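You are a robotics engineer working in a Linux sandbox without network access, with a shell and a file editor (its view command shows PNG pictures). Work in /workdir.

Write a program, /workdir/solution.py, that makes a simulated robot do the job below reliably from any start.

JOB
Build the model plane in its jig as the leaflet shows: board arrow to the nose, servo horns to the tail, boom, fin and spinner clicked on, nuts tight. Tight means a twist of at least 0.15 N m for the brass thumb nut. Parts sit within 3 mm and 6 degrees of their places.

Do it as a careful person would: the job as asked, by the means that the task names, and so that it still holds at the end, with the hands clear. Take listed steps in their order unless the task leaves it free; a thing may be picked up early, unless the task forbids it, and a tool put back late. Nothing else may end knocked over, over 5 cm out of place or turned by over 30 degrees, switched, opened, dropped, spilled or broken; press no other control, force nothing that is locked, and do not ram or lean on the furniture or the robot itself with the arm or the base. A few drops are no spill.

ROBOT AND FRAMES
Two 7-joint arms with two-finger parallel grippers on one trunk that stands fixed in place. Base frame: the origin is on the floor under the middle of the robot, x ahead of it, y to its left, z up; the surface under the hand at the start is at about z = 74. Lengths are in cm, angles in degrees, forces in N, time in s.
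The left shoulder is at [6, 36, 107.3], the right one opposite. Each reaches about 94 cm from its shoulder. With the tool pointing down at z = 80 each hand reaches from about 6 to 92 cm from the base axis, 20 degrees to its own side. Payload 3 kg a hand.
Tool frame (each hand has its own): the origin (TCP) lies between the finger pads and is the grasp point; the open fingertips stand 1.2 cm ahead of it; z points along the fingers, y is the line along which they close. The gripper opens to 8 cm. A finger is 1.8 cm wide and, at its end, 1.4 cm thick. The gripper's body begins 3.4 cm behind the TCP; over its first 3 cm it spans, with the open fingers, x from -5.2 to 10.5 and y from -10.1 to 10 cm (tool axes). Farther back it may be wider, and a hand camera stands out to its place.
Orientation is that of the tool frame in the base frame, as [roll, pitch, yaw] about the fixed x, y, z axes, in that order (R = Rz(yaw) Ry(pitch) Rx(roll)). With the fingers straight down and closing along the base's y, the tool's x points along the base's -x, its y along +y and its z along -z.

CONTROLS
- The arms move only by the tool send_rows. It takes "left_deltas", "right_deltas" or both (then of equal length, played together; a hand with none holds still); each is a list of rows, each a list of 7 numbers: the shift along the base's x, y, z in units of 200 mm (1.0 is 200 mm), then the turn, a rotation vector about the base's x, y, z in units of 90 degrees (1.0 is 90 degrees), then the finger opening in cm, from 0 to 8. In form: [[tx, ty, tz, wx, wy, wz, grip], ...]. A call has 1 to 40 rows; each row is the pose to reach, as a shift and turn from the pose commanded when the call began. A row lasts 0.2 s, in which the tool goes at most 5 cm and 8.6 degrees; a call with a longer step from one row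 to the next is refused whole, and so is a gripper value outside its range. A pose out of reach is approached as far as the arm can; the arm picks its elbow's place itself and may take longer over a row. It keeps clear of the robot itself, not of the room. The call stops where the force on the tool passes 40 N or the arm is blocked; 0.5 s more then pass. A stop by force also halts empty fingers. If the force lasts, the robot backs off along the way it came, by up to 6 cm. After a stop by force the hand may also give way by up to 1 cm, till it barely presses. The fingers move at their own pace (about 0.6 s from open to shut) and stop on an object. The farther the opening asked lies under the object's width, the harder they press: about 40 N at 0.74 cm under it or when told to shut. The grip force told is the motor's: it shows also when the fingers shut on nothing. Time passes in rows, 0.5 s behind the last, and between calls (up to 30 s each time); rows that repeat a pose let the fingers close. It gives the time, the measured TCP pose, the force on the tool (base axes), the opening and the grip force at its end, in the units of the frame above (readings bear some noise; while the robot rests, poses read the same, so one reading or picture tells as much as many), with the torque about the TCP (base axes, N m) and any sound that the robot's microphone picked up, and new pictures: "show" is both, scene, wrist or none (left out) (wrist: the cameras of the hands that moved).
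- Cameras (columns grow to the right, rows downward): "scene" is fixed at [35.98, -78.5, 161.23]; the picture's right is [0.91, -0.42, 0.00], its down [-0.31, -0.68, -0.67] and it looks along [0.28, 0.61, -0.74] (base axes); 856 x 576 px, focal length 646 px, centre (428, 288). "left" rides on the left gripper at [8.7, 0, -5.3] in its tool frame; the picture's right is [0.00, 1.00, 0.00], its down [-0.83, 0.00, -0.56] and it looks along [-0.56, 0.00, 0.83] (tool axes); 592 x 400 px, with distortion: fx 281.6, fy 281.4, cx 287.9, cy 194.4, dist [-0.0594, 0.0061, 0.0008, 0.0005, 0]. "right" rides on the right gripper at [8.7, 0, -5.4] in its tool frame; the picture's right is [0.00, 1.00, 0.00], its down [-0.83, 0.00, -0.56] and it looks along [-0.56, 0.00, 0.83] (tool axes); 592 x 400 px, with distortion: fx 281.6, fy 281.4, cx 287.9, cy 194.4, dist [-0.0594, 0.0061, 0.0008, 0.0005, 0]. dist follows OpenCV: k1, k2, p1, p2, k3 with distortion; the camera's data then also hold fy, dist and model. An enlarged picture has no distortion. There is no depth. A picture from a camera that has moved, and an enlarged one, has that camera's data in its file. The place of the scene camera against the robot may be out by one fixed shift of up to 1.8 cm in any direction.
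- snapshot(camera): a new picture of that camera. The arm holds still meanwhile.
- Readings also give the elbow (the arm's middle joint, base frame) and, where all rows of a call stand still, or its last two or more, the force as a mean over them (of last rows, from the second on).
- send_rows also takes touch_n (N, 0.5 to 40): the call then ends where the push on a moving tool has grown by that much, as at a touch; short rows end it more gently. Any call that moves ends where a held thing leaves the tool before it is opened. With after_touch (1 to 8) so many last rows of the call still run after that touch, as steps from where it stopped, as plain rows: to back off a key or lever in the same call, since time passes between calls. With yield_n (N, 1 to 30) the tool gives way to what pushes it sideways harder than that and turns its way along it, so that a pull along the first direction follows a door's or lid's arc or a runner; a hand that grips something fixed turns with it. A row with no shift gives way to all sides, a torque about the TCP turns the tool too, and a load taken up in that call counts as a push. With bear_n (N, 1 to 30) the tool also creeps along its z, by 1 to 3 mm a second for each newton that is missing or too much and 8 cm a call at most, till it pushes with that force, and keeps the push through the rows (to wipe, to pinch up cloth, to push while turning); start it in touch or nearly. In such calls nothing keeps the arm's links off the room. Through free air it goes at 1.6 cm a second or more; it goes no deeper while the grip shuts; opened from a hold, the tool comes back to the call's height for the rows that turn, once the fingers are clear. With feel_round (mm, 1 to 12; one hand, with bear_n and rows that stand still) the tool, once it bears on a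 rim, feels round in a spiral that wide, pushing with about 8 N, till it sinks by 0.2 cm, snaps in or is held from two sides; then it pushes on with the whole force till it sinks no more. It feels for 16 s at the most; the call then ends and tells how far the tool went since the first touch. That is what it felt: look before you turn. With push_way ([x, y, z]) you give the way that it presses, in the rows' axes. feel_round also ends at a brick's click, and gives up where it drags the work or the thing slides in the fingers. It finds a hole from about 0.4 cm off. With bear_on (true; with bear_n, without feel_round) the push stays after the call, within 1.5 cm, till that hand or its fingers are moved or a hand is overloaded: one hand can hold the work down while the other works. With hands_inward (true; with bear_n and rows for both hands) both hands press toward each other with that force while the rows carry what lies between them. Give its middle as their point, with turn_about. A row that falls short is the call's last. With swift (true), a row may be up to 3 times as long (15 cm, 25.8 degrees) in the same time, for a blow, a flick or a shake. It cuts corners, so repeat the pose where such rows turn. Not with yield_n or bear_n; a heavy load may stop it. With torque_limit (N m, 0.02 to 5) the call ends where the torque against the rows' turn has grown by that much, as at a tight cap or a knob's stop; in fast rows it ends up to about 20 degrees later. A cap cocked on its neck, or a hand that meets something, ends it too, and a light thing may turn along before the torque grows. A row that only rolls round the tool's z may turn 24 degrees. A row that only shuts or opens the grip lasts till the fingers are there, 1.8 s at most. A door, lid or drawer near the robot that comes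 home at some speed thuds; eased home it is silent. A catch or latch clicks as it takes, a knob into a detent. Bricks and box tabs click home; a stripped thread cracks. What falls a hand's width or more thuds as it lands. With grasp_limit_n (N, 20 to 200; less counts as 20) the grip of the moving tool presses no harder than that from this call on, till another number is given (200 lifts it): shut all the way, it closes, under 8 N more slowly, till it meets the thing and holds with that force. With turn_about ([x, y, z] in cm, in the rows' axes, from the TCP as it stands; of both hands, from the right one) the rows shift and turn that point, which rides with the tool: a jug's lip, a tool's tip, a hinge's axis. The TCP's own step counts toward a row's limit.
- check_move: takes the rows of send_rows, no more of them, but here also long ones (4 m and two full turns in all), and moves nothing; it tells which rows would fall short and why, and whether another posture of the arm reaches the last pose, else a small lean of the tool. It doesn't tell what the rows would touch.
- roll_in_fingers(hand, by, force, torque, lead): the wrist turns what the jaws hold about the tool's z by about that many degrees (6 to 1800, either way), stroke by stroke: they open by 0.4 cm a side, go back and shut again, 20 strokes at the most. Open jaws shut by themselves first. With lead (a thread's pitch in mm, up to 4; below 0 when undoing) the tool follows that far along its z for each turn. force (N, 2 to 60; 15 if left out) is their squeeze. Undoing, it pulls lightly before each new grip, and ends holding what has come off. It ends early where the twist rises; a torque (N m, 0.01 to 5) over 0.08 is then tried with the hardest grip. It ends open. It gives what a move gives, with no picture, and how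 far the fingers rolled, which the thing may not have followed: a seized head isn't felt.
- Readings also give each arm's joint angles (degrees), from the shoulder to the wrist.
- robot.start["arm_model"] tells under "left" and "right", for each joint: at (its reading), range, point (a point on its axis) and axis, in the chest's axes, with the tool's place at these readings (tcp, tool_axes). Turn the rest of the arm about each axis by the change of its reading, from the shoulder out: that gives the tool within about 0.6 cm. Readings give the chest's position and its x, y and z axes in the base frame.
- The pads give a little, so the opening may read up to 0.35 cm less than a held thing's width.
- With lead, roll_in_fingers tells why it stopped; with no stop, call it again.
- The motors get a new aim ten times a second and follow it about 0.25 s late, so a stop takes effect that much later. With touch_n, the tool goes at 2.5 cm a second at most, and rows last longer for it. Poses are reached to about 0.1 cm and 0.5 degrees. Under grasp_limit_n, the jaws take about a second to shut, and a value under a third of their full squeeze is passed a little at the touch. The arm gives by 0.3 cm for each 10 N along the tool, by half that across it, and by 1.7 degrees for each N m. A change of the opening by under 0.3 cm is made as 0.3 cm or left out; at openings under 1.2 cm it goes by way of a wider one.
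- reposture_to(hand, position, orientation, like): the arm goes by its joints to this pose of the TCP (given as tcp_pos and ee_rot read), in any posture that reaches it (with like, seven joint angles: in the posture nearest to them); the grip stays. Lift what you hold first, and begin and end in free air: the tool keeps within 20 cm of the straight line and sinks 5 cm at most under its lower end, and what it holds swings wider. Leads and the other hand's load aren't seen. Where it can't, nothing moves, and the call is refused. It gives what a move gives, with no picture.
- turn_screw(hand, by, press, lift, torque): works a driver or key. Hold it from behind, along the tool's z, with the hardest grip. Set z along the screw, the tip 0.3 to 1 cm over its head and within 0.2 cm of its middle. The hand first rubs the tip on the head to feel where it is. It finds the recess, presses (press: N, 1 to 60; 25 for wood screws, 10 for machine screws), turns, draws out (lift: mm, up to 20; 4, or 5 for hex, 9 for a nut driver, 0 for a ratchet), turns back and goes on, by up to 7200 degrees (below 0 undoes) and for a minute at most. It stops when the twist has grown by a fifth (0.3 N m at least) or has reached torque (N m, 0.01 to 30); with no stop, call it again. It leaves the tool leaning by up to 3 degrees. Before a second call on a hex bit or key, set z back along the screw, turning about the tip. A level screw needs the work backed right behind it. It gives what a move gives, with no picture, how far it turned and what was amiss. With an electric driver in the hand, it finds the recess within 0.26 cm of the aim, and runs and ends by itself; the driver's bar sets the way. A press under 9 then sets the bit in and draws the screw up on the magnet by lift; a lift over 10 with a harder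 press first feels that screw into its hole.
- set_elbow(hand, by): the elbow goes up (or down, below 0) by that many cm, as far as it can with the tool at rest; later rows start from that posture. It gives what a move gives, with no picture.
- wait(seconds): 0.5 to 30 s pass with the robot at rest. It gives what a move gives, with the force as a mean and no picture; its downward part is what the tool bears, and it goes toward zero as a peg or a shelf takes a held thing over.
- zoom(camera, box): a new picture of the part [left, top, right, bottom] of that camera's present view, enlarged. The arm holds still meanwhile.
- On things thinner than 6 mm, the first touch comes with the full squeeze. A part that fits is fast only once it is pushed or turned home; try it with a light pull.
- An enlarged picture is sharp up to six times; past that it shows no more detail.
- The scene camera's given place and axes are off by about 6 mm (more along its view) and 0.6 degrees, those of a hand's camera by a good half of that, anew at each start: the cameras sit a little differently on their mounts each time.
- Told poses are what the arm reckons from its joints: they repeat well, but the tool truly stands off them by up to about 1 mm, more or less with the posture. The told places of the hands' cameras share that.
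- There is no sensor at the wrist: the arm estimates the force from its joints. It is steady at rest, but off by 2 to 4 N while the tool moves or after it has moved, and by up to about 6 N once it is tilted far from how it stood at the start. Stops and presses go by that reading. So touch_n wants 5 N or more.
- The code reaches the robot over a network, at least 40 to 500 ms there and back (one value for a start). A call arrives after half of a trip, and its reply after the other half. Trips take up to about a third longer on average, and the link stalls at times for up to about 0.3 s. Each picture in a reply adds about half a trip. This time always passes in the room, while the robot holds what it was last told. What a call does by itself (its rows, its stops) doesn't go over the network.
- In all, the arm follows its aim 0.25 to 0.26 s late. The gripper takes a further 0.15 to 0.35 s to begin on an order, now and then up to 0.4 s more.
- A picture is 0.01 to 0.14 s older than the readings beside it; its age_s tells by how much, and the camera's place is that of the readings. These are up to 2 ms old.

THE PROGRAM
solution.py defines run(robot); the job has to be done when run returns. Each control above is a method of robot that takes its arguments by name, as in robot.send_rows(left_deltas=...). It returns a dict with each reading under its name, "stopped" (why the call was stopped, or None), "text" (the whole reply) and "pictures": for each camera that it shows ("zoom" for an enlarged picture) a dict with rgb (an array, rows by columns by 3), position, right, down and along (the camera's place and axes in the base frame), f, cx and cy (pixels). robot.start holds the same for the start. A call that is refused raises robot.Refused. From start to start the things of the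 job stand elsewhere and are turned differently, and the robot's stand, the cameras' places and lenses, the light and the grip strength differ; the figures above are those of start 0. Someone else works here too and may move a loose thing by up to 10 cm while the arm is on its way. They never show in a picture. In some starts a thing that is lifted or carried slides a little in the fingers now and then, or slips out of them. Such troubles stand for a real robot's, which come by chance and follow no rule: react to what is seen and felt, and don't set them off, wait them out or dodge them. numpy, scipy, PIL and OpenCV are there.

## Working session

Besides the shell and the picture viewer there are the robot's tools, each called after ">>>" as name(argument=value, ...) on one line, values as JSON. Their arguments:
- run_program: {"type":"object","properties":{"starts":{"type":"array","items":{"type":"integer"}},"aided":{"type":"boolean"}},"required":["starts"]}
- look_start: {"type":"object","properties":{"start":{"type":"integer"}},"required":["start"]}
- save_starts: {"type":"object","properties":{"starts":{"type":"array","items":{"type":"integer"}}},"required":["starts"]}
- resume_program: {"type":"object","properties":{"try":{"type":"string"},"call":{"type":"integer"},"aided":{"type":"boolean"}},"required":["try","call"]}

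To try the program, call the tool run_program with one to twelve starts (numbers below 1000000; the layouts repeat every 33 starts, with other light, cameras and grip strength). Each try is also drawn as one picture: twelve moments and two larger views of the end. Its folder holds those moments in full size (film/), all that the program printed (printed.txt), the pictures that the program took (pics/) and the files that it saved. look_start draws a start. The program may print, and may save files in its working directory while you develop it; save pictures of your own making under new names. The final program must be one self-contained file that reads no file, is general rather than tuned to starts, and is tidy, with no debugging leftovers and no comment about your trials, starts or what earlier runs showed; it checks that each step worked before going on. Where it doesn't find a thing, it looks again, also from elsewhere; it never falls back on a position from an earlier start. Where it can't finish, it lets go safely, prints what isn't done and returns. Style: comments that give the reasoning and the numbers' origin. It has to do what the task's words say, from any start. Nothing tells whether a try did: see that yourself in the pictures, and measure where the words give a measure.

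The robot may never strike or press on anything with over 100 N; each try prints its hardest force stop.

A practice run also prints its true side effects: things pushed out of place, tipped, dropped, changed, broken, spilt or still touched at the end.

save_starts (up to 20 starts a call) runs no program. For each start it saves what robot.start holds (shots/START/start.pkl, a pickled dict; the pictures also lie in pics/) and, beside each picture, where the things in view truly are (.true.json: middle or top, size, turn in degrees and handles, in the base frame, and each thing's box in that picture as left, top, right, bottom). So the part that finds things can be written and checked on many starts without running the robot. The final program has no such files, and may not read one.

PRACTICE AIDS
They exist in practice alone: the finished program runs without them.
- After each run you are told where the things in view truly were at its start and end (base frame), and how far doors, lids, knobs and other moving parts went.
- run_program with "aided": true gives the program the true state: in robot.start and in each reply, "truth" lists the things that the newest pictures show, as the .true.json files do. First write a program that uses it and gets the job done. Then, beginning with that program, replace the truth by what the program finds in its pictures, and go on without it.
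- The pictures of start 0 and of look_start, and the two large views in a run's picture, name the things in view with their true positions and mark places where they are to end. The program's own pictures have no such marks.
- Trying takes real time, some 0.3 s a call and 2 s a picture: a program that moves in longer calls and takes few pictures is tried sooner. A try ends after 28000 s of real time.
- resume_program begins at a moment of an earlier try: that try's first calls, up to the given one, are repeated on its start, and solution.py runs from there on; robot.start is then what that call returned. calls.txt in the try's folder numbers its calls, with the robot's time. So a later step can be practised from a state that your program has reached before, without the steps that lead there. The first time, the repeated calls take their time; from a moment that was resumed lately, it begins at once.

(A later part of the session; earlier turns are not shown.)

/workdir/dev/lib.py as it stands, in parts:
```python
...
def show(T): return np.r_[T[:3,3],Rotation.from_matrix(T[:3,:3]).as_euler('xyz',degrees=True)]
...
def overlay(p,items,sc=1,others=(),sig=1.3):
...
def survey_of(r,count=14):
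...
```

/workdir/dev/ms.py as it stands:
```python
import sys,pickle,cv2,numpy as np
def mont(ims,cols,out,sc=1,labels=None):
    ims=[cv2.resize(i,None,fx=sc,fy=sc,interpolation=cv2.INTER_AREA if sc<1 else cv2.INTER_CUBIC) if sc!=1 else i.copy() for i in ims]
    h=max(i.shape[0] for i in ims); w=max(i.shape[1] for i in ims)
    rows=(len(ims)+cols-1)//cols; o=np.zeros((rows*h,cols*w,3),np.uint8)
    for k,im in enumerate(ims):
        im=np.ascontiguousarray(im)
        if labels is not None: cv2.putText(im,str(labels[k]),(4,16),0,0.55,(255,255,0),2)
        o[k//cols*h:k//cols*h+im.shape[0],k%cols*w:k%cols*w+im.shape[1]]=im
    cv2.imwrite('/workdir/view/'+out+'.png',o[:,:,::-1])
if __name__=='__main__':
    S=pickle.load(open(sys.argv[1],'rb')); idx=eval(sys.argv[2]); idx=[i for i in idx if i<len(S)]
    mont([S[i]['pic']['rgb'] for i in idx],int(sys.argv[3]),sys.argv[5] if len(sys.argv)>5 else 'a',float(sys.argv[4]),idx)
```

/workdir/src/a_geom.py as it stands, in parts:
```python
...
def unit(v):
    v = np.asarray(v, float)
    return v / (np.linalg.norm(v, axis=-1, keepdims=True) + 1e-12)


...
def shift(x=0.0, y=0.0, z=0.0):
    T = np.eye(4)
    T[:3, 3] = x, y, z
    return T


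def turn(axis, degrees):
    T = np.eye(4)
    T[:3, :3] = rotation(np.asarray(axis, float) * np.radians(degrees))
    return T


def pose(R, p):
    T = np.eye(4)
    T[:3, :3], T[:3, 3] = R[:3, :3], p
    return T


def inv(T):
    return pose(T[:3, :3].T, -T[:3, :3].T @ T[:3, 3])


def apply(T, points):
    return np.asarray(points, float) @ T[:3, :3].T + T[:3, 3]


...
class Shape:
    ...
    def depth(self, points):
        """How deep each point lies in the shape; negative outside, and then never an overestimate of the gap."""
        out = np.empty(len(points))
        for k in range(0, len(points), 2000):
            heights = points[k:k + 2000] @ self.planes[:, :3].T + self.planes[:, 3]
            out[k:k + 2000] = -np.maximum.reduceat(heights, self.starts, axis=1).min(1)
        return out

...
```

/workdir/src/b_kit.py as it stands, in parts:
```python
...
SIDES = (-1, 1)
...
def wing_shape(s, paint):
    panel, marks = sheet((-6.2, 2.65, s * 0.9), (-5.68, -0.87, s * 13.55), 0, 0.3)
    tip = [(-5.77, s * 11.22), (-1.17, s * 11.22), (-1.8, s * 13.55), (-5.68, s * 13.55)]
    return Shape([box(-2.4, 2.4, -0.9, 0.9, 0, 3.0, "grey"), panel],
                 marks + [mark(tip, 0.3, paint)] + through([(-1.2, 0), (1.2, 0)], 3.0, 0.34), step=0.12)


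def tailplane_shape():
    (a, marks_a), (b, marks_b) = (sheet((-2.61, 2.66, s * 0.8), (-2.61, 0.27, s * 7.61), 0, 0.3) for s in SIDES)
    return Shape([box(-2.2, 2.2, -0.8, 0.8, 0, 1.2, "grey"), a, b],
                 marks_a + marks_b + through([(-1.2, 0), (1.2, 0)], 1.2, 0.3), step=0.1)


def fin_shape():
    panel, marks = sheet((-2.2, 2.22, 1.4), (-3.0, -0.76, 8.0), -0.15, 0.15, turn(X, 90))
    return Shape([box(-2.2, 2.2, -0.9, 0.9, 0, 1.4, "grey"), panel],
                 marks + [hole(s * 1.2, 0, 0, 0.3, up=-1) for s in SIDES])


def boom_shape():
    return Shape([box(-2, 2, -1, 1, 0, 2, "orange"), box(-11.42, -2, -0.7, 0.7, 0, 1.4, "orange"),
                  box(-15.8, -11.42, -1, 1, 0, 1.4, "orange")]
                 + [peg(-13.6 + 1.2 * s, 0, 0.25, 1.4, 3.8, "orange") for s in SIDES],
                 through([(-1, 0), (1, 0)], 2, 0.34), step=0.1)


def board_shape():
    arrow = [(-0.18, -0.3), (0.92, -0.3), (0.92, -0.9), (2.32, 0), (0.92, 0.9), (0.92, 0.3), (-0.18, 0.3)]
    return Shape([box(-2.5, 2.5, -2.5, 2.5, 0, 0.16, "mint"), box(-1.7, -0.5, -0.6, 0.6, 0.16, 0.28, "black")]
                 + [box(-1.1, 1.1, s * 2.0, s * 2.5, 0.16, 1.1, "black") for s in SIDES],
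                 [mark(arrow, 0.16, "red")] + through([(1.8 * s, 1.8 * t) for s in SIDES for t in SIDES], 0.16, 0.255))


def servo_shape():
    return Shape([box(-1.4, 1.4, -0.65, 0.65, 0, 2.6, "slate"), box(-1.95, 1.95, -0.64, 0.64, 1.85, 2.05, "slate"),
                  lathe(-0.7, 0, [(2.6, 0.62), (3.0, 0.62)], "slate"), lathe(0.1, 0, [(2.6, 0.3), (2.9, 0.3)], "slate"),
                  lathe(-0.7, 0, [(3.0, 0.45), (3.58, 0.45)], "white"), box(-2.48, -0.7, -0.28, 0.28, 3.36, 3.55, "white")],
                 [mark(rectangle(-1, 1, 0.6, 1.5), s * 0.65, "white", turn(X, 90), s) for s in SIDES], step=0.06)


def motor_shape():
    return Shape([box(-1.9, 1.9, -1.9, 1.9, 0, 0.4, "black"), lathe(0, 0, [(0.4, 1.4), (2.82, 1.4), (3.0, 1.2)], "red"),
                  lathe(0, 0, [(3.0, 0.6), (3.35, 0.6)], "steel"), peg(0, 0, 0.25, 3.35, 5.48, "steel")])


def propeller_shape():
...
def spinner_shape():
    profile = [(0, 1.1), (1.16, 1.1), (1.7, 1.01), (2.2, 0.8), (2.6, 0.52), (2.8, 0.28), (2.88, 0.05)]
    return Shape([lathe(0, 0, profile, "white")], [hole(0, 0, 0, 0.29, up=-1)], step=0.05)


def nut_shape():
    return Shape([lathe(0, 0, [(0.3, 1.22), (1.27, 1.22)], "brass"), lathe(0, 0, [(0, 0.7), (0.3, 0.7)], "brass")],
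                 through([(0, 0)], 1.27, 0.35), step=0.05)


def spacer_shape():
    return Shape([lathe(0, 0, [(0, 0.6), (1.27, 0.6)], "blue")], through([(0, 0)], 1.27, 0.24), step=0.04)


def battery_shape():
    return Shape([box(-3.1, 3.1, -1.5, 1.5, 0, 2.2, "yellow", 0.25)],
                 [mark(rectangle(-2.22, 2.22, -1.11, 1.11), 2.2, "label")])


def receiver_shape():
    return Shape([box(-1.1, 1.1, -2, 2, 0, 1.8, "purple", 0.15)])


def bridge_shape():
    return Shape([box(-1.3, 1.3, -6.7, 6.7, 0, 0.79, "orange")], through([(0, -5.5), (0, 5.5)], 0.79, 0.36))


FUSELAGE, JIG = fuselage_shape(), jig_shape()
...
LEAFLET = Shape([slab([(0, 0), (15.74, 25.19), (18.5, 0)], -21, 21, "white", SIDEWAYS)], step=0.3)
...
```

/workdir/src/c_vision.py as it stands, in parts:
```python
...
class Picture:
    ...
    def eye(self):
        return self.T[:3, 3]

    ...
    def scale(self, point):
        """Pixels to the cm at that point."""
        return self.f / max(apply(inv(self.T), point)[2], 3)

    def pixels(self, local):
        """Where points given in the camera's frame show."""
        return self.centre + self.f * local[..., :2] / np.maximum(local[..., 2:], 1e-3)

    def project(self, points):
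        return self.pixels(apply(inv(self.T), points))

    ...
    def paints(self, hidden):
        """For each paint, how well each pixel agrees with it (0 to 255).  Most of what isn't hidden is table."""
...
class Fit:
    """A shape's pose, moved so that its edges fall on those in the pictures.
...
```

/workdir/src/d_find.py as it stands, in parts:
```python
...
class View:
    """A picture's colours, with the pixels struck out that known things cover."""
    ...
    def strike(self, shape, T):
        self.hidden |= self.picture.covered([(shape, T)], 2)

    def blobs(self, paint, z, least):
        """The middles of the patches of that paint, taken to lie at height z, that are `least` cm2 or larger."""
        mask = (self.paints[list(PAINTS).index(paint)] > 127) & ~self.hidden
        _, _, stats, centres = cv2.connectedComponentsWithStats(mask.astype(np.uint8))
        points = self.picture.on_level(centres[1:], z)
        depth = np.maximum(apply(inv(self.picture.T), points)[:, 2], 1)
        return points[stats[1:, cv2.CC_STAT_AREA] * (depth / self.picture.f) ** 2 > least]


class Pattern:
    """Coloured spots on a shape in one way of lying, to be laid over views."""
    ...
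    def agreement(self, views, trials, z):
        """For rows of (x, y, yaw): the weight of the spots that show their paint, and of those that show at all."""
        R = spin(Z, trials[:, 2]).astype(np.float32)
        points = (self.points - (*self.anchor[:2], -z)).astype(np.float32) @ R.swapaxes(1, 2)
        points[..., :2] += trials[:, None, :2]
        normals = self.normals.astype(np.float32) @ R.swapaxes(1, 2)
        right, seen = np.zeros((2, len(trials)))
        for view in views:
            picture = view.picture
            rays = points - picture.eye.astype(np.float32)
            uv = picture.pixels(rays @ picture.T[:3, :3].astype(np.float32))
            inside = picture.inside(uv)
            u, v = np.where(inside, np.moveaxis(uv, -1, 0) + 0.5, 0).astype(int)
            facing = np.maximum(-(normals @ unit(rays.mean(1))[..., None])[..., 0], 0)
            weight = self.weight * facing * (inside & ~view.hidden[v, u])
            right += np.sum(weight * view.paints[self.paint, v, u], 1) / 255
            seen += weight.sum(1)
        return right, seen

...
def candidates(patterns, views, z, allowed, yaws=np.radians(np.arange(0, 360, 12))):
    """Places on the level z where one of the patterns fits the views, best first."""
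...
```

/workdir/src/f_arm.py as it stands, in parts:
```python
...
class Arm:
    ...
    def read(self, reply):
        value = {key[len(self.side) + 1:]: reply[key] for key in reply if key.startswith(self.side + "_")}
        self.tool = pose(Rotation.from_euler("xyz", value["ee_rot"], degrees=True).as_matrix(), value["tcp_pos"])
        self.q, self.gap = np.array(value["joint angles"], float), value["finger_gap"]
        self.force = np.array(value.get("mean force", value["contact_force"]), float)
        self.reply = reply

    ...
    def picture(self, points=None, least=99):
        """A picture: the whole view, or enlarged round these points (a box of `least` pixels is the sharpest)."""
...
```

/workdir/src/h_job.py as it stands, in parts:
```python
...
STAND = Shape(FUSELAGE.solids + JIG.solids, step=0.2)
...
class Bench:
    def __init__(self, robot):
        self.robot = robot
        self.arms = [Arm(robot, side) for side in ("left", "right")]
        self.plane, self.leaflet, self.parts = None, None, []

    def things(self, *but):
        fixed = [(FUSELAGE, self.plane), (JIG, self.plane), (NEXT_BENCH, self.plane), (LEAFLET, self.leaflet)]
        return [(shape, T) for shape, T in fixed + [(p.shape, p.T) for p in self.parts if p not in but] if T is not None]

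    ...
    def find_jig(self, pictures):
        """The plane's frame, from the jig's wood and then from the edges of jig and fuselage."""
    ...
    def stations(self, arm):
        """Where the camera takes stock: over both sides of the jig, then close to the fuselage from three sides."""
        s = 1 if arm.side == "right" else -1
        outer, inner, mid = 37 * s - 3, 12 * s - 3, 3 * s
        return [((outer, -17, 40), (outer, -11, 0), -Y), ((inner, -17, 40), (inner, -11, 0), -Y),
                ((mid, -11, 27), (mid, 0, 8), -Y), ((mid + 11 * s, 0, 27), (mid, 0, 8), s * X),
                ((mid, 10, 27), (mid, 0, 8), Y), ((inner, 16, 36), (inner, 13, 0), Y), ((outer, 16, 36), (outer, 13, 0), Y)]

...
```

View /workdir/view/a.png

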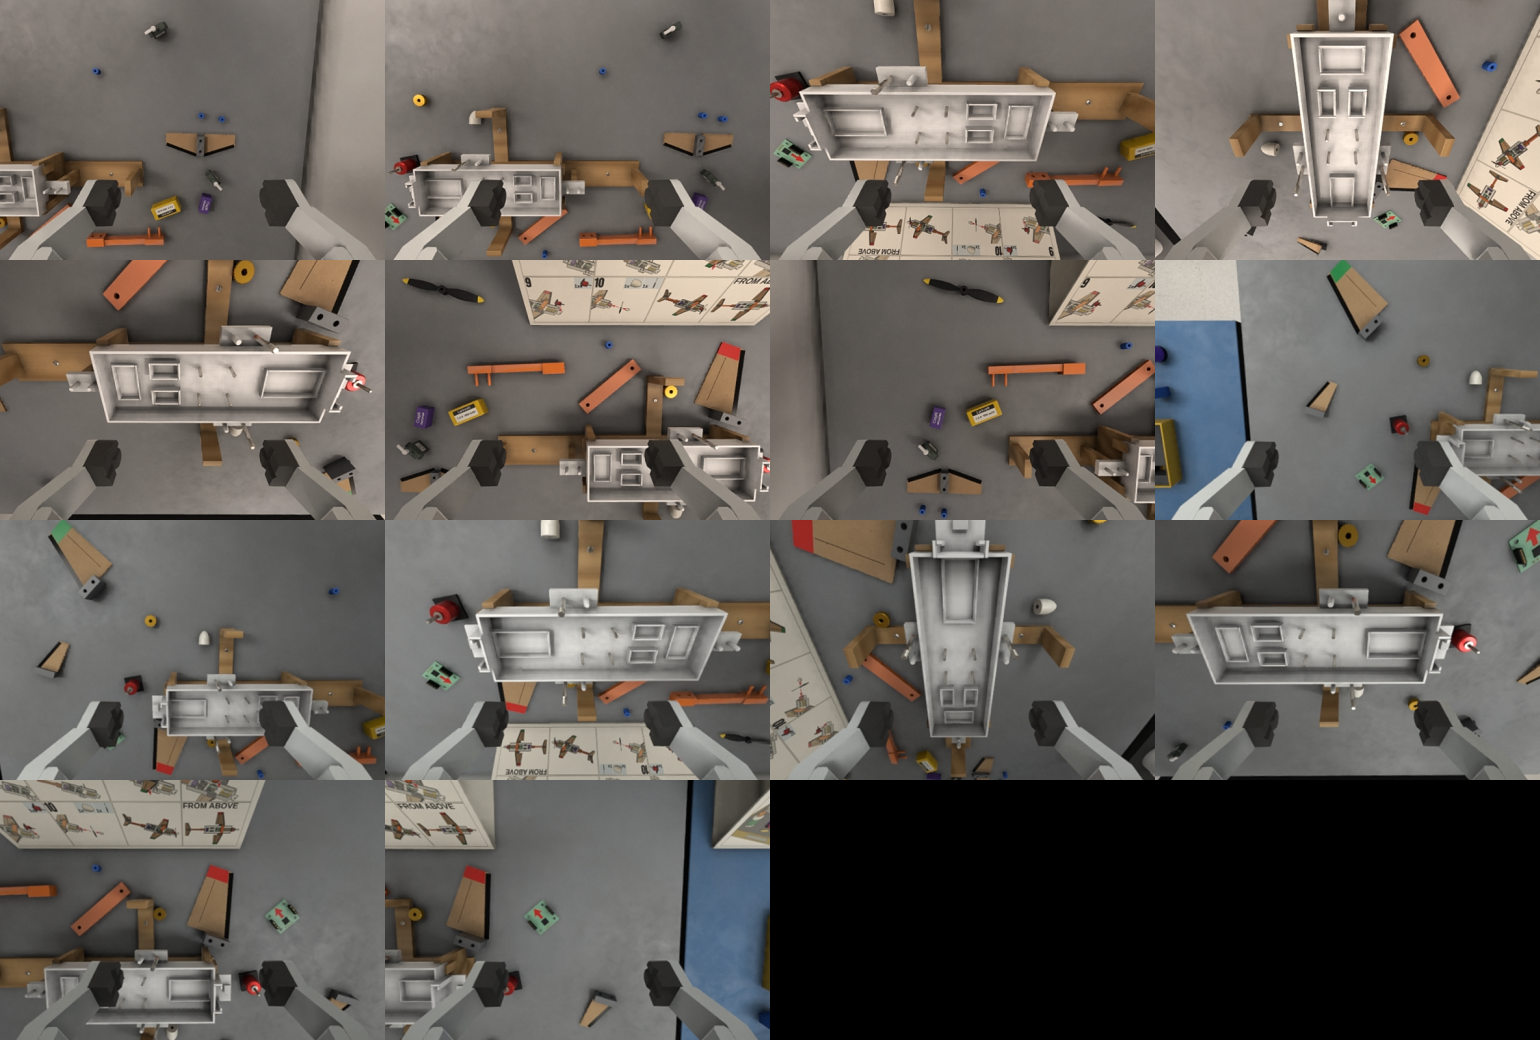

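```bash
cd /workdir; cat > src/d_kinds.py <<'E'


# ----------------------------------------------------------------------------------------------
# The parts: how each can lie, where it can be held, and where it goes.
# ----------------------------------------------------------------------------------------------

def spins(count):
    return [turn(Z, 360 * k / count) for k in range(count)]


def site(axis, x, y, z, cost=0.0):
    """Two opposite faces (or lines, on a round body) for the pads: those of this box across that axis."""
    return axis, np.array([x, y, z], float), cost


class Kind:
    """`rests` are the ways it lies on the table as turns about x and y, the `usual` first ones being those of a
    part that was laid out rather than dropped.  `alike` are the turns that leave it looking the same."""

    def __init__(self, name, shape, keys, rests, sites, alike=1, usual=1):
        self.name, self.shape, self.keys, self.sites, self.usual = name, shape, keys.split(), sites, usual
        self.alike, self.round = spins(alike), alike > 4
        turns = [turn(X, a) @ turn(Y, b) for a, b in rests]
        self.rests = [shift(0, 0, -apply(R, shape.points)[:, 2].min()) @ R for R in turns]

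    @cached_property
    def patterns(self):
        """One for each rest, by the first of the key paints that shows in it."""
        return [next(p for p in (Pattern(self.shape, rest, key) for key in self.keys) if p.shows) for rest in self.rests]


UP, OVER, LEFT, RIGHT, FRONT, BACK = (0, 0), (180, 0), (90, 0), (-90, 0), (0, 90), (0, -90)

SERVO = Kind("servo", servo_shape(), "white", [UP, LEFT, RIGHT],
             [site(1, (-1.4, 1.4), (-0.65, 0.65), (0, 2.6)), site(0, (-1.95, 1.95), (-0.64, 0.64), (1.85, 2.05), 1)])
RECEIVER = Kind("receiver", receiver_shape(), "purple", [UP, LEFT, FRONT],
                [site(1, (-0.95, 0.95), (-2, 2), (0.15, 1.65)), site(0, (-1.1, 1.1), (-1.85, 1.85), (0.15, 1.65))], 2)
BATTERY = Kind("battery", battery_shape(), "yellow", [UP, OVER, LEFT],
               [site(1, (-2.85, 2.85), (-1.5, 1.5), (0.25, 1.95)), site(0, (-3.1, 3.1), (-1.25, 1.25), (0.25, 1.95), 1)], 2)
SPACER = Kind("spacer", spacer_shape(), "blue", [UP, FRONT], [site(1, (0, 0), (-0.6, 0.6), (0, 1.27))], 24)
BOARD = Kind("board", board_shape(), "mint", [UP, OVER], [site(1, (-1.1, 1.1), (-2.5, 2.5), (0, 1.1))])
BOOM = Kind("boom", boom_shape(), "orange", [LEFT, RIGHT, UP],
            [site(1, (-2, 2), (-1, 1), (0, 2)), site(1, (-11.4, -2), (-0.7, 0.7), (0, 1.4), 1),
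             site(1, (-15.8, -11.4), (-1, 1), (0, 1.4), 1.5), site(2, (-11.4, -2), (-0.7, 0.7), (0, 1.4), 0.5),
             site(2, (-2, 2), (-1, 1), (0, 2), 0.5), site(0, (-15.05, -12.15), (0, 0), (1.4, 3.65), 2)], usual=3)
TAILPLANE = Kind("tailplane", tailplane_shape(), "card", [UP, OVER],
                 [site(1, (-2.2, 2.2), (-0.8, 0.8), (0.3, 1.2)), site(0, (-2.2, 2.2), (-0.8, 0.8), (0.3, 1.2), 0.5)])
FIN = Kind("fin", fin_shape(), "card", [(96.4, 0), (-96.4, 0), UP],
           [site(0, (-2.2, 2.2), (-0.9, 0.9), (0, 1.4)), site(1, (-2.2, 2.2), (-0.9, 0.9), (0, 1.4)),
            site(2, (-2.2, 2.2), (-0.9, -0.3), (0, 1.4), 2), site(2, (-2.2, 2.2), (0.3, 0.9), (0, 1.4), 2)], usual=2)
WINGS = [Kind(f"{paint}-tipped wing", wing_shape(s, paint), paint + " card", [UP, (180 + 12 * s, 0)],
              [site(1, (-2.4, 2.4), (-0.9, 0.9), (0.3, 3)), site(0, (-2.4, 2.4), (-0.9, 0.9), (0.3, 3), 0.3)])
         for s, paint in ((1, "red"), (-1, "green"))]
BRIDGE = Kind("bridge", bridge_shape(), "orange", [UP], [site(0, (-1.3, 1.3), (-6.7, 6.7), (0, 0.79))], 2)
NUT = Kind("thumb nut", nut_shape(), "brass", [UP, OVER, FRONT], [site(1, (0, 0), (-1.22, 1.22), (0.3, 1.27))], 24)
MOTOR = Kind("motor", motor_shape(), "red", [UP, (0, 101.7)], [site(1, (0, 0), (-1.4, 1.4), (0.4, 2.82))], 4)
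PROPELLER = Kind("propeller", propeller_shape(), "black", [UP], [site(1, (0, 0), (-0.75, 0.75), (0, 1))], 2)
SPINNER = Kind("spinner", spinner_shape(), "white", [FRONT, UP], [site(1, (0, 0), (-1.1, 1.1), (0, 1.16))], 24, usual=2)

# Large and distinct parts are looked for first, so that their pixels can't be taken for a smaller one's.
KIT = [*WINGS, TAILPLANE, FIN, BOOM, BRIDGE, BATTERY, PROPELLER, MOTOR, BOARD, RECEIVER, *[NUT] * 2, *[SPACER] * 4,
       *[SERVO] * 2, SPINNER]


class Part:
    """One piece of the kit.  T is its pose (None while unknown), `in_hand` its pose in the tool that holds it."""

    def __init__(self, kind):
        self.kind, self.shape = kind, kind.shape
        self.T, self.in_hand, self.mounted = None, None, False
E
python - <<'E'
s=open('/workdir/src/h_job.py').read()
s=s.replace("self.plane, self.leaflet, self.parts = None, None, []","self.plane, self.leaflet, self.parts = None, None, [Part(kind) for kind in KIT]")
s=s.replace("((outer, -17, 40), (outer, -11, 0), -Y), ((inner, -17, 40), (inner, -11, 0), -Y)","((outer, -19, 40), (outer, -15, 0), -Y), ((inner, -19, 40), (inner, -15, 0), -Y)")
s+='''
    def calibrate(self, pictures):
        """Fits the plane's frame and both cameras' mounts to the fuselage as seen from all sides."""
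        cameras = [arm.camera for arm in self.arms]
        close = [p for p in pictures if p.scale(self.plane[:3, 3]) > 9]
        # Single pictures first: walls 3 mm thick would trap a joint fit that began a cm off.
        fits = [Fit(STAND, self.plane, [p], (1, 1, 1, 0.3, 0.3, 0.6), 2.0) for p in close]
        good = [(p, fit.T) for p, fit in zip(close, fits) if fit.support > 0.5]
        rows = np.zeros((len(good), 3, 9))
        for row, (p, _) in zip(rows, good):
            k = 3 + 3 * cameras.index(p.camera)
            row[:, :3], row[:, k:k + 3] = np.eye(3), -p.T[:3, :3]
        offsets = np.ravel([apply(T, FUSELAGE.middle) - apply(self.plane, FUSELAGE.middle) for _, T in good])
        rows = rows.reshape(-1, 9)
        shifts = np.linalg.solve(rows.T @ rows + np.diag([1e-3] * 3 + [0.02] * 6), rows.T @ offsets).reshape(3, 3)
        self.plane = shift(*shifts[0]) @ self.plane
        for camera, error in zip(cameras, shifts[1:]):
            camera.error = camera.error @ shift(*error)
        fit = Fit(STAND, self.plane, pictures, (0.5, 0.5, 0.5, 0.02, 0.02, 0.5), 0.6, cameras=cameras)
        # The jig stands flat on a level table.
        self.plane = shift(*fit.T[:3, 3]) @ turn(Z, np.degrees(np.arctan2(fit.T[1, 0], fit.T[0, 0])))
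        return fit.support

    def find_leaflet(self, pictures):
        views = [View(picture, [(STAND, self.plane)]) for picture in pictures]
        # White just inside its foot and sides, and table just before its foot.
        def white(points, T):
            seen = [(v.paints[0], v.hidden, v.picture.project(apply(T, points))) for v in views]
            values = [paint[tuple(uv[ok].astype(int).T[::-1])][~hidden[tuple(uv[ok].astype(int).T[::-1])]]
                      for (paint, hidden, uv), view in zip(seen, views) for ok in [view.picture.inside(uv)]]
            return np.concatenate(values).mean() if sum(map(len, values)) else 0
        return views

    def on_table(self, point):
        x, y, _ = apply(inv(self.plane), point)
        return -64 < x < 54 and -43 < y < 43

    def settle(self, part, T, pictures, slack):
        """Fits a part that lies on the table to the edges in these pictures."""
        near = [p for p in pictures if p.inside(p.project(apply(T, part.shape.middle)), -20)]
        near = sorted(near, key=lambda p: -p.scale(T[:3, 3]))[:5]
        tilt = 4 if part.kind is SPINNER else 0.1
        return Fit(part.shape, T, near, (slack, slack, 0.04, tilt, tilt, 60 * slack / part.shape.radius), slack,
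                   others=self.things(part))

    def locate(self, parts, pictures, dropped=False):
        """Looks for these parts in the pictures; those that aren't found are left without a pose."""
        for part in parts:
            part.T = None
        views = [View(picture, self.things()) for picture in pictures]
        for kind in dict.fromkeys(part.kind for part in parts):
            patterns = kind.patterns if dropped else kind.patterns[:kind.usual]
            wanted = [part for part in parts if part.kind is kind]
            for merit, share, T in candidates(patterns, views, self.plane[2, 3], self.on_table):
                middle = apply(T, kind.shape.middle)
                taken = any(p.T is not None and p.shape.depth(apply(inv(p.T), [middle]))[0] > -0.3 for p in self.parts)
                if wanted and share > 0.55 and not taken:
                    fit = self.settle(wanted[0], T, pictures, 0.5)
                    print(f"   {kind.name} merit {merit:.2f} share {share:.2f} support {fit.support:.2f} n {fit.count}", show(fit.T))
                    if fit.support > 0.4:
                        wanted.pop(0).T = fit.T
                        for view in views:
                            view.strike(kind.shape, fit.T)
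'''
a=s.index("    def find_leaflet"); b=s.index("    def on_table")
s=s[:a]+'''    def find_leaflet(self, pictures):
        """The leaflet's pose: its face is white, and it stands behind the jig."""
        views = [View(picture, [(STAND, self.plane)]) for picture in pictures]
        face = apply(turn(X, 58), [(x, y, 0) for x in np.arange(-20.5, 21) for y in (0.5, 1.5, 3)]
                     + [(s * 20.5, y, 0) for s in SIDES for y in range(4, 14)])
        beside = [(x, y, 0) for x in np.arange(-20.5, 21) for y in (-0.5, -1.5)] \\
            + [(s * x, y, 0) for s in SIDES for x in (21.5, 22.5) for y in np.arange(0, 4, 0.4)]
        trials = [self.plane @ shift(x, y, 0) @ turn(Z, a) for x in range(-12, 9) for y in np.arange(17, 31, 0.5) for a in range(-6, 7, 2)]
        contrast = np.zeros(len(trials))
        for points, sign in ((face, 1), (beside, -1)):
            points = np.array([apply(T, points) for T in trials])
            white, seen = np.sum([view.sample(0, points) for view in views], 0).sum(2)
            contrast += sign * white / (seen + 1)
        fit = Fit(LEAFLET, trials[contrast.argmax()], pictures, (1, 1, 0.05, 0.1, 0.1, 2), 1.0, others=[(STAND, self.plane)],
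                  region=lambda points: points[:, 1] < 0.63 * points[:, 2] + 0.1)
        print("leaflet", contrast.max(), fit.support, show(inv(self.plane) @ fit.T))
        return fit.T if contrast.max() > 0.4 else None

'''+s[b:]
open('/workdir/src/h_job.py','w').write(s)
s=open('/workdir/src/d_find.py').read()
s=s.replace('''    def blobs(self''','''    def sample(self, paint, points):
        """How well the pixels at these points agree with the paints of these numbers, and whether they are in view."""
        T = self.picture.T.astype(points.dtype)
        uv = self.picture.pixels((points - T[:3, 3]) @ T[:3, :3])
        inside = self.picture.inside(uv)
        u, v = np.where(inside, np.moveaxis(uv, -1, 0) + 0.5, 0).astype(int)
        seen = inside & ~self.hidden[v, u]
        return seen * self.paints[paint, v, u] / np.float32(255), seen

    def blobs(self''')
a=s.index("            picture = view.picture\n"); b=s.index("        return right, seen")
s=s[:a]+'''            facing = (normals @ unit(view.picture.eye - points.mean(1)).astype(np.float32)[..., None])[..., 0]
            weight = self.weight * np.maximum(facing, 0)
            agree, shows = view.sample(self.paint, points)
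            right += np.sum(weight * agree, 1)
            seen += np.sum(weight * shows, 1)
'''+s[b:]
open('/workdir/src/d_find.py','w').write(s)
E
cat > dev/f3.py <<'E'
exec(open('/workdir/dev/lib.py').read())
b,first,P=survey_of(sys.argv[1]); t=time.time()
b.plane=b.find_jig(first); print(show(b.plane))
print('cal',b.calibrate(P),show(b.plane),[show(a.camera.error) for a in b.arms],time.time()-t)
b.leaflet=b.find_leaflet(P); print(time.time()-t)
b.locate(b.parts,P); print(time.time()-t,[p.kind.name for p in b.parts if p.T is None])
mont([overlay(P[i],b.things()[3:],2,b.things()[:2]) for i in (1,5,8,12)],2,'a',.7)
E
python dev/f3.py 016_start6
```

```text
[ 62.09   1.62  73.87   0.04  -0.02 -89.91]
cal 0.0 [ 61.9    1.4   74.21   0.     0.   -89.97] [array([-0.16,  0.21, -0.18,  0.08, -0.1 ,  0.04]), array([-0.21, -0.11, -0.19,  0.  ,  0.  ,  0.  ])] 1.0311744213104248
leaflet 0.39440616220235825 0.0 [-2.  24.5  0.   0.   0.   0. ]
3.012002944946289
   red-tipped wing merit 1.60 share 0.87 support 0.00 n 0 [  68.33  -12.7    74.21    0.      0.   -108.83]
   green-tipped wing merit 0.38 share 0.71 support 0.00 n 0 [ 39.05 -26.73  74.21   0.     0.   -43.95]
   tailplane merit 0.69 share 0.69 support 0.00 n 0 [  68.79  -12.67   74.21    0.      0.   -112.35]
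   tailplane merit 0.67 share 0.74 support 0.00 n 0 [55.34 43.92 74.21  0.    0.   -2.86]
   tailplane merit 0.59 share 0.71 support 0.00 n 0 [55.47 44.82 74.21  0.    0.   -0.24]
   fin merit 0.97 share 0.69 support 0.00 n 0 [ 79.34 -13.25  75.26  96.4    0.   -67.69]
   fin merit 0.93 share 0.69 support 0.00 n 0 [ 79.97 -13.39  75.26  96.4    0.   -68.82]
   fin merit 0.87 share 0.68 support 0.00 n 0 [ 80.33 -13.96  75.26  96.4    0.   -73.84]
   fin merit 0.80 share 0.66 support 0.00 n 0 [  68.76   -8.18   75.26  -96.4     0.   -138.27]
   fin merit 0.79 share 0.66 support 0.00 n 0 [  68.48   -8.15   75.26  -96.4     0.   -134.26]
   fin merit 0.69 share 0.64 support 0.00 n 0 [68.72 -9.23 75.26 96.4   0.   83.49]
   fin merit 0.69 share 0.64 support 0.00 n 0 [68.73 -9.15 75.26 96.4   0.   83.02]
   fin merit 0.61 share 0.74 support 0.00 n 0 [55.9  44.9  75.26 96.4   0.    1.52]
   fin merit 0.61 share 0.74 support 0.00 n 0 [ 55.39  43.55  75.26 -96.4    0.    -9.86]
   fin merit 0.61 share 0.73 support 0.00 n 0 [55.79 44.91 75.26 96.4   0.    4.18]
   fin merit 0.60 share 0.74 support 0.00 n 0 [ 55.33  43.58  75.26 -96.4    0.   -10.22]
   fin merit 0.35 share 0.62 support 0.00 n 0 [  57.66  -39.17   75.26   96.4     0.   -106.36]
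   fin merit 0.35 share 0.62 support 0.00 n 0 [  57.62  -39.17   75.26   96.4    -0.   -107.11]
   fin merit 0.27 share 0.59 support 0.00 n 0 [ 57.85 -39.02  75.26 -96.4    0.    39.44]
   fin merit 0.27 share 0.59 support 0.00 n 0 [ 57.7  -39.28  75.26 -96.4    0.    36.43]
   fin merit 0.16 share 0.56 support 0.00 n 0 [  54.38   43.68   75.26   96.4     0.   -163.76]
   fin merit 0.15 share 0.56 support 0.00 n 0 [  54.92   43.59   75.26   96.4     0.   -159.98]
   fin merit 0.15 share 0.55 support 0.00 n 0 [ 56.15  44.59  75.26 -96.4    0.   142.58]
   fin merit 0.14 share 0.55 support 0.00 n 0 [ 55.49  44.87  75.26 -96.4    0.   151.09]
   fin merit 0.13 share 0.57 support 0.00 n 0 [ 39.04 -25.92  75.26 -96.4    0.    89.75]
   boom merit 1.19 share 0.89 support 0.00 n 0 [77.78 33.66 74.21  0.    0.   92.34]
   boom merit 1.12 share 0.86 support 0.00 n 0 [ 78.4   20.99  74.21   0.     0.   -87.27]
   boom merit 1.11 share 0.83 support 0.00 n 0 [ 77.21  20.22  75.21 -90.     0.   -89.03]
   boom merit 1.11 share 0.84 support 0.00 n 0 [76.79 33.57 75.21 90.   -0.   93.96]
   boom merit 1.05 share 0.82 support 0.00 n 0 [76.86 34.12 75.21 90.    0.   92.13]
   boom merit 1.04 share 0.81 support 0.00 n 0 [ 77.14  20.62  75.21 -90.     0.   -89.78]
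   boom merit 1.01 share 0.84 support 0.00 n 0 [77.86 32.35 74.21  0.    0.   92.82]
   boom merit 0.91 share 0.74 support 0.00 n 0 [ 79.87   2.34  74.21   0.     0.   -51.57]
   boom merit 0.91 share 0.74 support 0.00 n 0 [ 79.91   2.36  74.21   0.     0.   -51.56]
   boom merit 0.91 share 0.74 support 0.00 n 0 [ 79.73   2.39  74.21   0.     0.   -51.92]
   boom merit 0.90 share 0.74 support 0.00 n 0 [ 79.92   2.2   74.21   0.     0.   -52.1 ]
   boom merit 0.89 share 0.78 support 0.00 n 0 [76.81 32.12 75.21 90.    0.   93.58]
   boom merit 0.88 share 0.73 support 0.00 n 0 [ 79.88   2.56  74.21   0.     0.   -50.76]
   boom merit 0.87 share 0.79 support 0.00 n 0 [ 78.36  32.02  75.21 -90.     0.    92.6 ]
   boom merit 0.87 share 0.72 support 0.00 n 0 [ 80.14   2.44  74.21   0.     0.   -50.08]
   boom merit 0.84 share 0.72 support 0.00 n 0 [ 72.26  13.44  75.21 -90.     0.   124.68]
   boom merit 0.84 share 0.72 support 0.00 n 0 [ 72.26  13.5   75.21 -90.     0.   124.62]
   boom merit 0.83 share 0.72 support 0.00 n 0 [ 72.15  13.38  75.21 -90.     0.   125.69]
   boom merit 0.83 share 0.72 support 0.00 n 0 [ 72.19  13.4   75.21 -90.     0.   125.03]
   boom merit 0.80 share 0.70 support 0.00 n 0 [ 72.33  13.48  75.21 -90.     0.   123.97]
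   boom merit 0.80 share 0.71 support 0.00 n 0 [ 72.23  13.47  75.21 -90.     0.   123.79]
   boom merit 0.75 share 0.68 support 0.00 n 0 [ 68.93  16.43  74.21   0.     0.   127.55]
   boom merit 0.74 share 0.75 support 0.00 n 0 [ 78.93  22.75  75.21  90.     0.   -86.83]
   boom merit 0.70 share 0.67 support 0.00 n 0 [ 71.16  11.7   75.21  90.     0.   129.96]
   boom merit 0.70 share 0.67 support 0.00 n 0 [ 71.12  11.89  75.21  90.     0.   128.7 ]
   boom merit 0.65 share 0.66 support 0.00 n 0 [ 71.09  11.73  75.21  90.     0.   130.56]
   boom merit 0.65 share 0.67 support 0.00 n 0 [ 79.87   2.05  75.21  90.     0.   -57.41]
   boom merit 0.63 share 0.66 support 0.00 n 0 [ 80.25   2.73  75.21  90.    -0.   -51.34]
   boom merit 0.62 share 0.66 support 0.00 n 0 [ 79.69   2.16  75.21  90.     0.   -57.58]
   boom merit 0.62 share 0.65 support 0.00 n 0 [ 70.17  12.95  75.21  90.    -0.   128.7 ]
   boom merit 0.60 share 0.70 support 0.00 n 0 [ 78.29  36.26  75.21 -90.     0.    92.55]
   boom merit 0.60 share 0.63 support 0.00 n 0 [ 76.37   5.3   75.21 -90.     0.   -49.63]
   boom merit 0.60 share 0.63 support 0.00 n 0 [ 76.27   5.28  75.21 -90.     0.   -51.94]
   boom merit 0.54 share 0.68 support 0.00 n 0 [77.58 38.94 74.21  0.    0.   92.51]
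   boom merit 0.52 share 0.62 support 0.00 n 0 [ 68.18  15.64  75.21  90.     0.   128.46]
   bridge merit 2.42 share 0.90 support 0.00 n 0 [74.44  9.57 74.21  0.    0.   39.62]
   bridge merit 2.41 share 0.90 support 0.00 n 0 [74.42  9.59 74.21  0.    0.   39.09]
   bridge merit 2.41 share 0.90 support 0.00 n 0 [  74.38    9.46   74.21    0.      0.   -140.91]
   bridge merit 2.40 share 0.90 support 0.00 n 0 [  74.38    9.48   74.21    0.      0.   -140.91]
   bridge merit 2.40 share 0.90 support 0.00 n 0 [74.5   9.55 74.21  0.    0.   39.62]
   bridge merit 1.40 share 0.82 support 0.00 n 0 [78.05 29.12 74.21  0.    0.    2.93]
   bridge merit 1.39 share 0.82 support 0.00 n 0 [78.06 28.96 74.21  0.    0.    3.62]
   bridge merit 1.32 share 0.81 support 0.00 n 0 [ 78.17  25.25  74.21   0.     0.   180.  ]
   bridge merit 1.07 share 0.75 support 0.00 n 0 [  78.18   30.57   74.21    0.      0.   -177.99]
   battery merit 0.76 share 0.84 support 0.00 n 0 [ 69.72  36.46  74.21   0.     0.   114.88]
   battery merit 0.76 share 0.86 support 0.00 n 0 [ 69.66  36.6   74.21   0.     0.   -69.65]
   battery merit 0.75 share 0.85 support 0.00 n 0 [ 69.78  36.67  74.21   0.     0.   -69.65]
   battery merit 0.29 share 0.62 support 0.00 n 0 [ 69.36  36.35  74.21   0.     0.   138.25]
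   propeller merit 0.49 share 0.75 support 0.00 n 0 [92.64 40.67 74.21  0.    0.   75.32]
   propeller merit 0.47 share 0.74 support 0.00 n 0 [  92.55   40.52   74.21    0.      0.   -104.19]
   propeller merit 0.25 share 0.84 support 0.00 n 0 [ 65.37  -4.08  74.21   0.     0.   -81.67]
   propeller merit 0.22 share 0.81 support 0.00 n 0 [ 65.58  -4.56  74.21   0.     0.   -86.07]
   propeller merit 0.22 share 0.79 support 0.00 n 0 [19.16 27.1  74.21  0.    0.   95.4 ]
   propeller merit 0.22 share 0.75 support 0.00 n 0 [ 67.57   2.08  74.21   0.     0.   -28.73]
   propeller merit 0.15 share 0.79 support 0.00 n 0 [ 65.42  -5.98  74.21   0.     0.   -94.96]
   propeller merit 0.13 share 0.75 support 0.00 n 0 [ 64.89   7.82  74.21   0.     0.   -90.16]
   propeller merit 0.12 share 0.65 support 0.00 n 0 [ 65.09   8.41  74.21   0.     0.   -87.92]
   motor merit 0.61 share 0.68 support 0.00 n 0 [ 59.79 -19.94  74.21   0.     0.     1.81]
   motor merit 0.60 share 0.67 support 0.00 n 0 [ 59.7  -19.92  74.21   0.     0.    24.18]
   motor merit 0.59 share 0.67 support 0.00 n 0 [ 59.76 -19.93  74.21   0.     0.    98.36]
   motor merit 0.50 share 0.65 support 0.00 n 0 [  59.85  -19.83   74.21    0.      0.   -176.33]
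   board merit 0.90 share 0.70 support 0.00 n 0 [ 72.88 -26.17  74.21   0.     0.    42.25]
   board merit 0.87 share 0.69 support 0.00 n 0 [ 72.86 -26.2   74.21   0.     0.    41.32]
   board merit 0.63 share 0.64 support 0.00 n 0 [ 72.75 -26.05  74.21   0.     0.    29.75]
   receiver merit 0.93 share 0.96 support 0.00 n 0 [  68.72   45.49   74.21    0.      0.   -105.75]
   receiver merit 0.92 share 0.96 support 0.00 n 0 [68.81 45.5  74.21  0.    0.   74.26]
   receiver merit 0.47 share 0.73 support 0.00 n 0 [68.63 44.61 74.21  0.    0.   33.71]
   thumb nut merit 1.45 share 0.88 support 0.00 n 0 [ 73.57  -2.08  74.21   0.     0.   152.32]
   thumb nut merit 1.41 share 0.90 support 0.00 n 0 [ 73.66  -1.97  74.21   0.     0.   -55.42]
   thumb nut merit 0.90 share 0.79 support 0.00 n 0 [ 69.86  34.32  74.21   0.     0.   122.32]
   thumb nut merit 0.79 share 0.89 support 0.00 n 0 [ 45.6  -15.47  74.21   0.     0.    -8.94]
   thumb nut merit 0.77 share 0.89 support 0.00 n 0 [ 45.5  -15.44  74.21   0.     0.   147.77]
   thumb nut merit 0.39 share 0.61 support 0.00 n 0 [70.01 33.55 74.21  0.    0.   64.97]
   thumb nut merit 0.36 share 0.62 support 0.00 n 0 [68.91 35.58 74.21  0.    0.   95.16]
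   spacer merit 1.29 share 0.89 support 0.00 n 0 [ 82.32   9.85  74.21   0.     0.   164.1 ]
   spacer merit 0.56 share 0.89 support 0.00 n 0 [ 48.65  44.42  74.21   0.     0.   -63.54]
   spacer merit 0.50 share 0.94 support 0.00 n 0 [  49.45   48.82   74.21    0.      0.   -129.82]
   spacer merit 0.45 share 0.89 support 0.00 n 0 [39.48 22.61 74.21  0.    0.   27.15]
   spacer merit 0.21 share 0.64 support 0.00 n 0 [ 48.66  43.8   74.21   0.     0.   158.24]
   servo merit 0.46 share 0.79 support 0.00 n 0 [  62.48   47.01   74.21    0.      0.   -137.18]
   servo merit 0.34 share 0.78 support 0.00 n 0 [67.62 -8.42 74.21  0.    0.   76.3 ]
   servo merit 0.25 share 0.74 support 0.00 n 0 [ 31.94  35.76  74.21   0.     0.   116.78]
   servo merit 0.17 share 0.63 support 0.00 n 0 [ 39.92 -25.8   74.21   0.     0.   -38.25]
   servo merit 0.08 share 0.56 support 0.00 n 0 [87.83 24.59 74.21  0.    0.   46.57]
   servo merit 0.08 share 0.56 support 0.00 n 0 [87.66 24.54 74.21  0.    0.   57.72]
   servo merit 0.08 share 0.56 support 0.00 n 0 [87.98 24.35 74.21  0.    0.   48.6 ]
   spinner merit 0.88 share 0.72 support 0.00 n 0 [ 50.43  -4.37  75.31 177.72  90.     0.  ]
   spinner merit 0.85 share 0.93 support 0.00 n 0 [  87.42  -16.37   75.31 -107.97   90.      0.  ]
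   spinner merit 0.77 share 0.86 support 0.00 n 0 [87.24 21.43 75.31 99.76 90.    0.  ]
   spinner merit 0.76 share 0.87 support 0.00 n 0 [ 87.22  21.72  75.31 101.17  90.     0.  ]
   spinner merit 0.71 share 0.80 support 0.00 n 0 [ 87.28  20.45  75.31 101.9   90.     0.  ]
   spinner merit 0.63 share 0.71 support 0.00 n 0 [  49.37   -4.29   74.21    0.      0.   -177.68]
   spinner merit 0.63 share 0.90 support 0.00 n 0 [ 87.29 -15.16  74.21   0.     0.    44.98]
   spinner merit 0.60 share 0.72 support 0.00 n 0 [ 86.48 -10.49  75.31 -87.2   90.     0.  ]
   spinner merit 0.60 share 0.72 support 0.00 n 0 [ 87.25  -8.32  75.31 108.    90.     0.  ]
   spinner merit 0.53 share 0.84 support 0.00 n 0 [86.98 20.64 74.21  0.    0.   51.08]
   spinner merit 0.51 share 0.81 support 0.00 n 0 [ 86.98  20.17  74.21   0.     0.   -33.79]
   spinner merit 0.50 share 0.81 support 0.00 n 0 [ 87.18  20.47  74.21   0.     0.   118.51]
   spinner merit 0.48 share 0.77 support 0.00 n 0 [ 86.97  19.46  74.21   0.     0.   134.98]
   spinner merit 0.47 share 0.75 support 0.00 n 0 [86.12 20.81 75.31 -7.87 90.    0.  ]
   spinner merit 0.41 share 0.69 support 0.00 n 0 [86.69 -9.44 74.21  0.    0.   52.58]
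   spinner merit 0.39 share 0.63 support 0.00 n 0 [ 87.69  -9.21  75.31 165.14  90.     0.  ]
   spinner merit 0.39 share 0.68 support 0.00 n 0 [ 86.63  -9.33  74.21   0.     0.   -77.35]
   spinner merit 0.37 share 0.68 support 0.00 n 0 [ 86.55  -9.54  74.21   0.     0.   135.18]
   spinner merit 0.33 share 0.68 support 0.00 n 0 [ 86.88 -10.72  74.21   0.     0.   -86.29]
   spinner merit 0.30 share 0.59 support 0.00 n 0 [ 86.87  -1.34  75.31 103.5   90.     0.  ]
   spinner merit 0.27 share 0.73 support 0.00 n 0 [100.49 -19.01  75.31 135.06  90.     0.  ]
   spinner merit 0.24 share 0.60 support 0.00 n 0 [ 85.99 -11.37  75.31 -28.54  90.     0.  ]
   spinner merit 0.21 share 0.69 support 0.00 n 0 [ 99.64 -19.7   74.21   0.     0.   131.33]
   spinner merit 0.15 share 0.56 support 0.00 n 0 [  86.44   -2.58   74.21    0.      0.   -176.88]
   spinner merit 0.12 share 0.84 support 0.00 n 0 [ 23.73 -42.57  75.31 -47.94  90.     0.  ]
   spinner merit 0.10 share 0.78 support 0.00 n 0 [ 24.36 -41.99  74.21   0.     0.   -33.  ]
25.39491891860962 ['red-tipped wing', 'green-tipped wing', 'tailplane', 'fin', 'boom', 'bridge', 'battery', 'propeller', 'motor', 'board', 'receiver', 'thumb nut', 'thumb nut', 'spacer', 'spacer', 'spacer', 'spacer', 'servo', 'servo', 'spinner']/workdir/dev/f3.py:6: UserWarning: Gimbal lock detected. Setting third angle to zero since it is not possible to uniquely determine all angles.
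  b.locate(b.parts,P); print(time.time()-t,[p.kind.name for p in b.parts if p.T is None])
```

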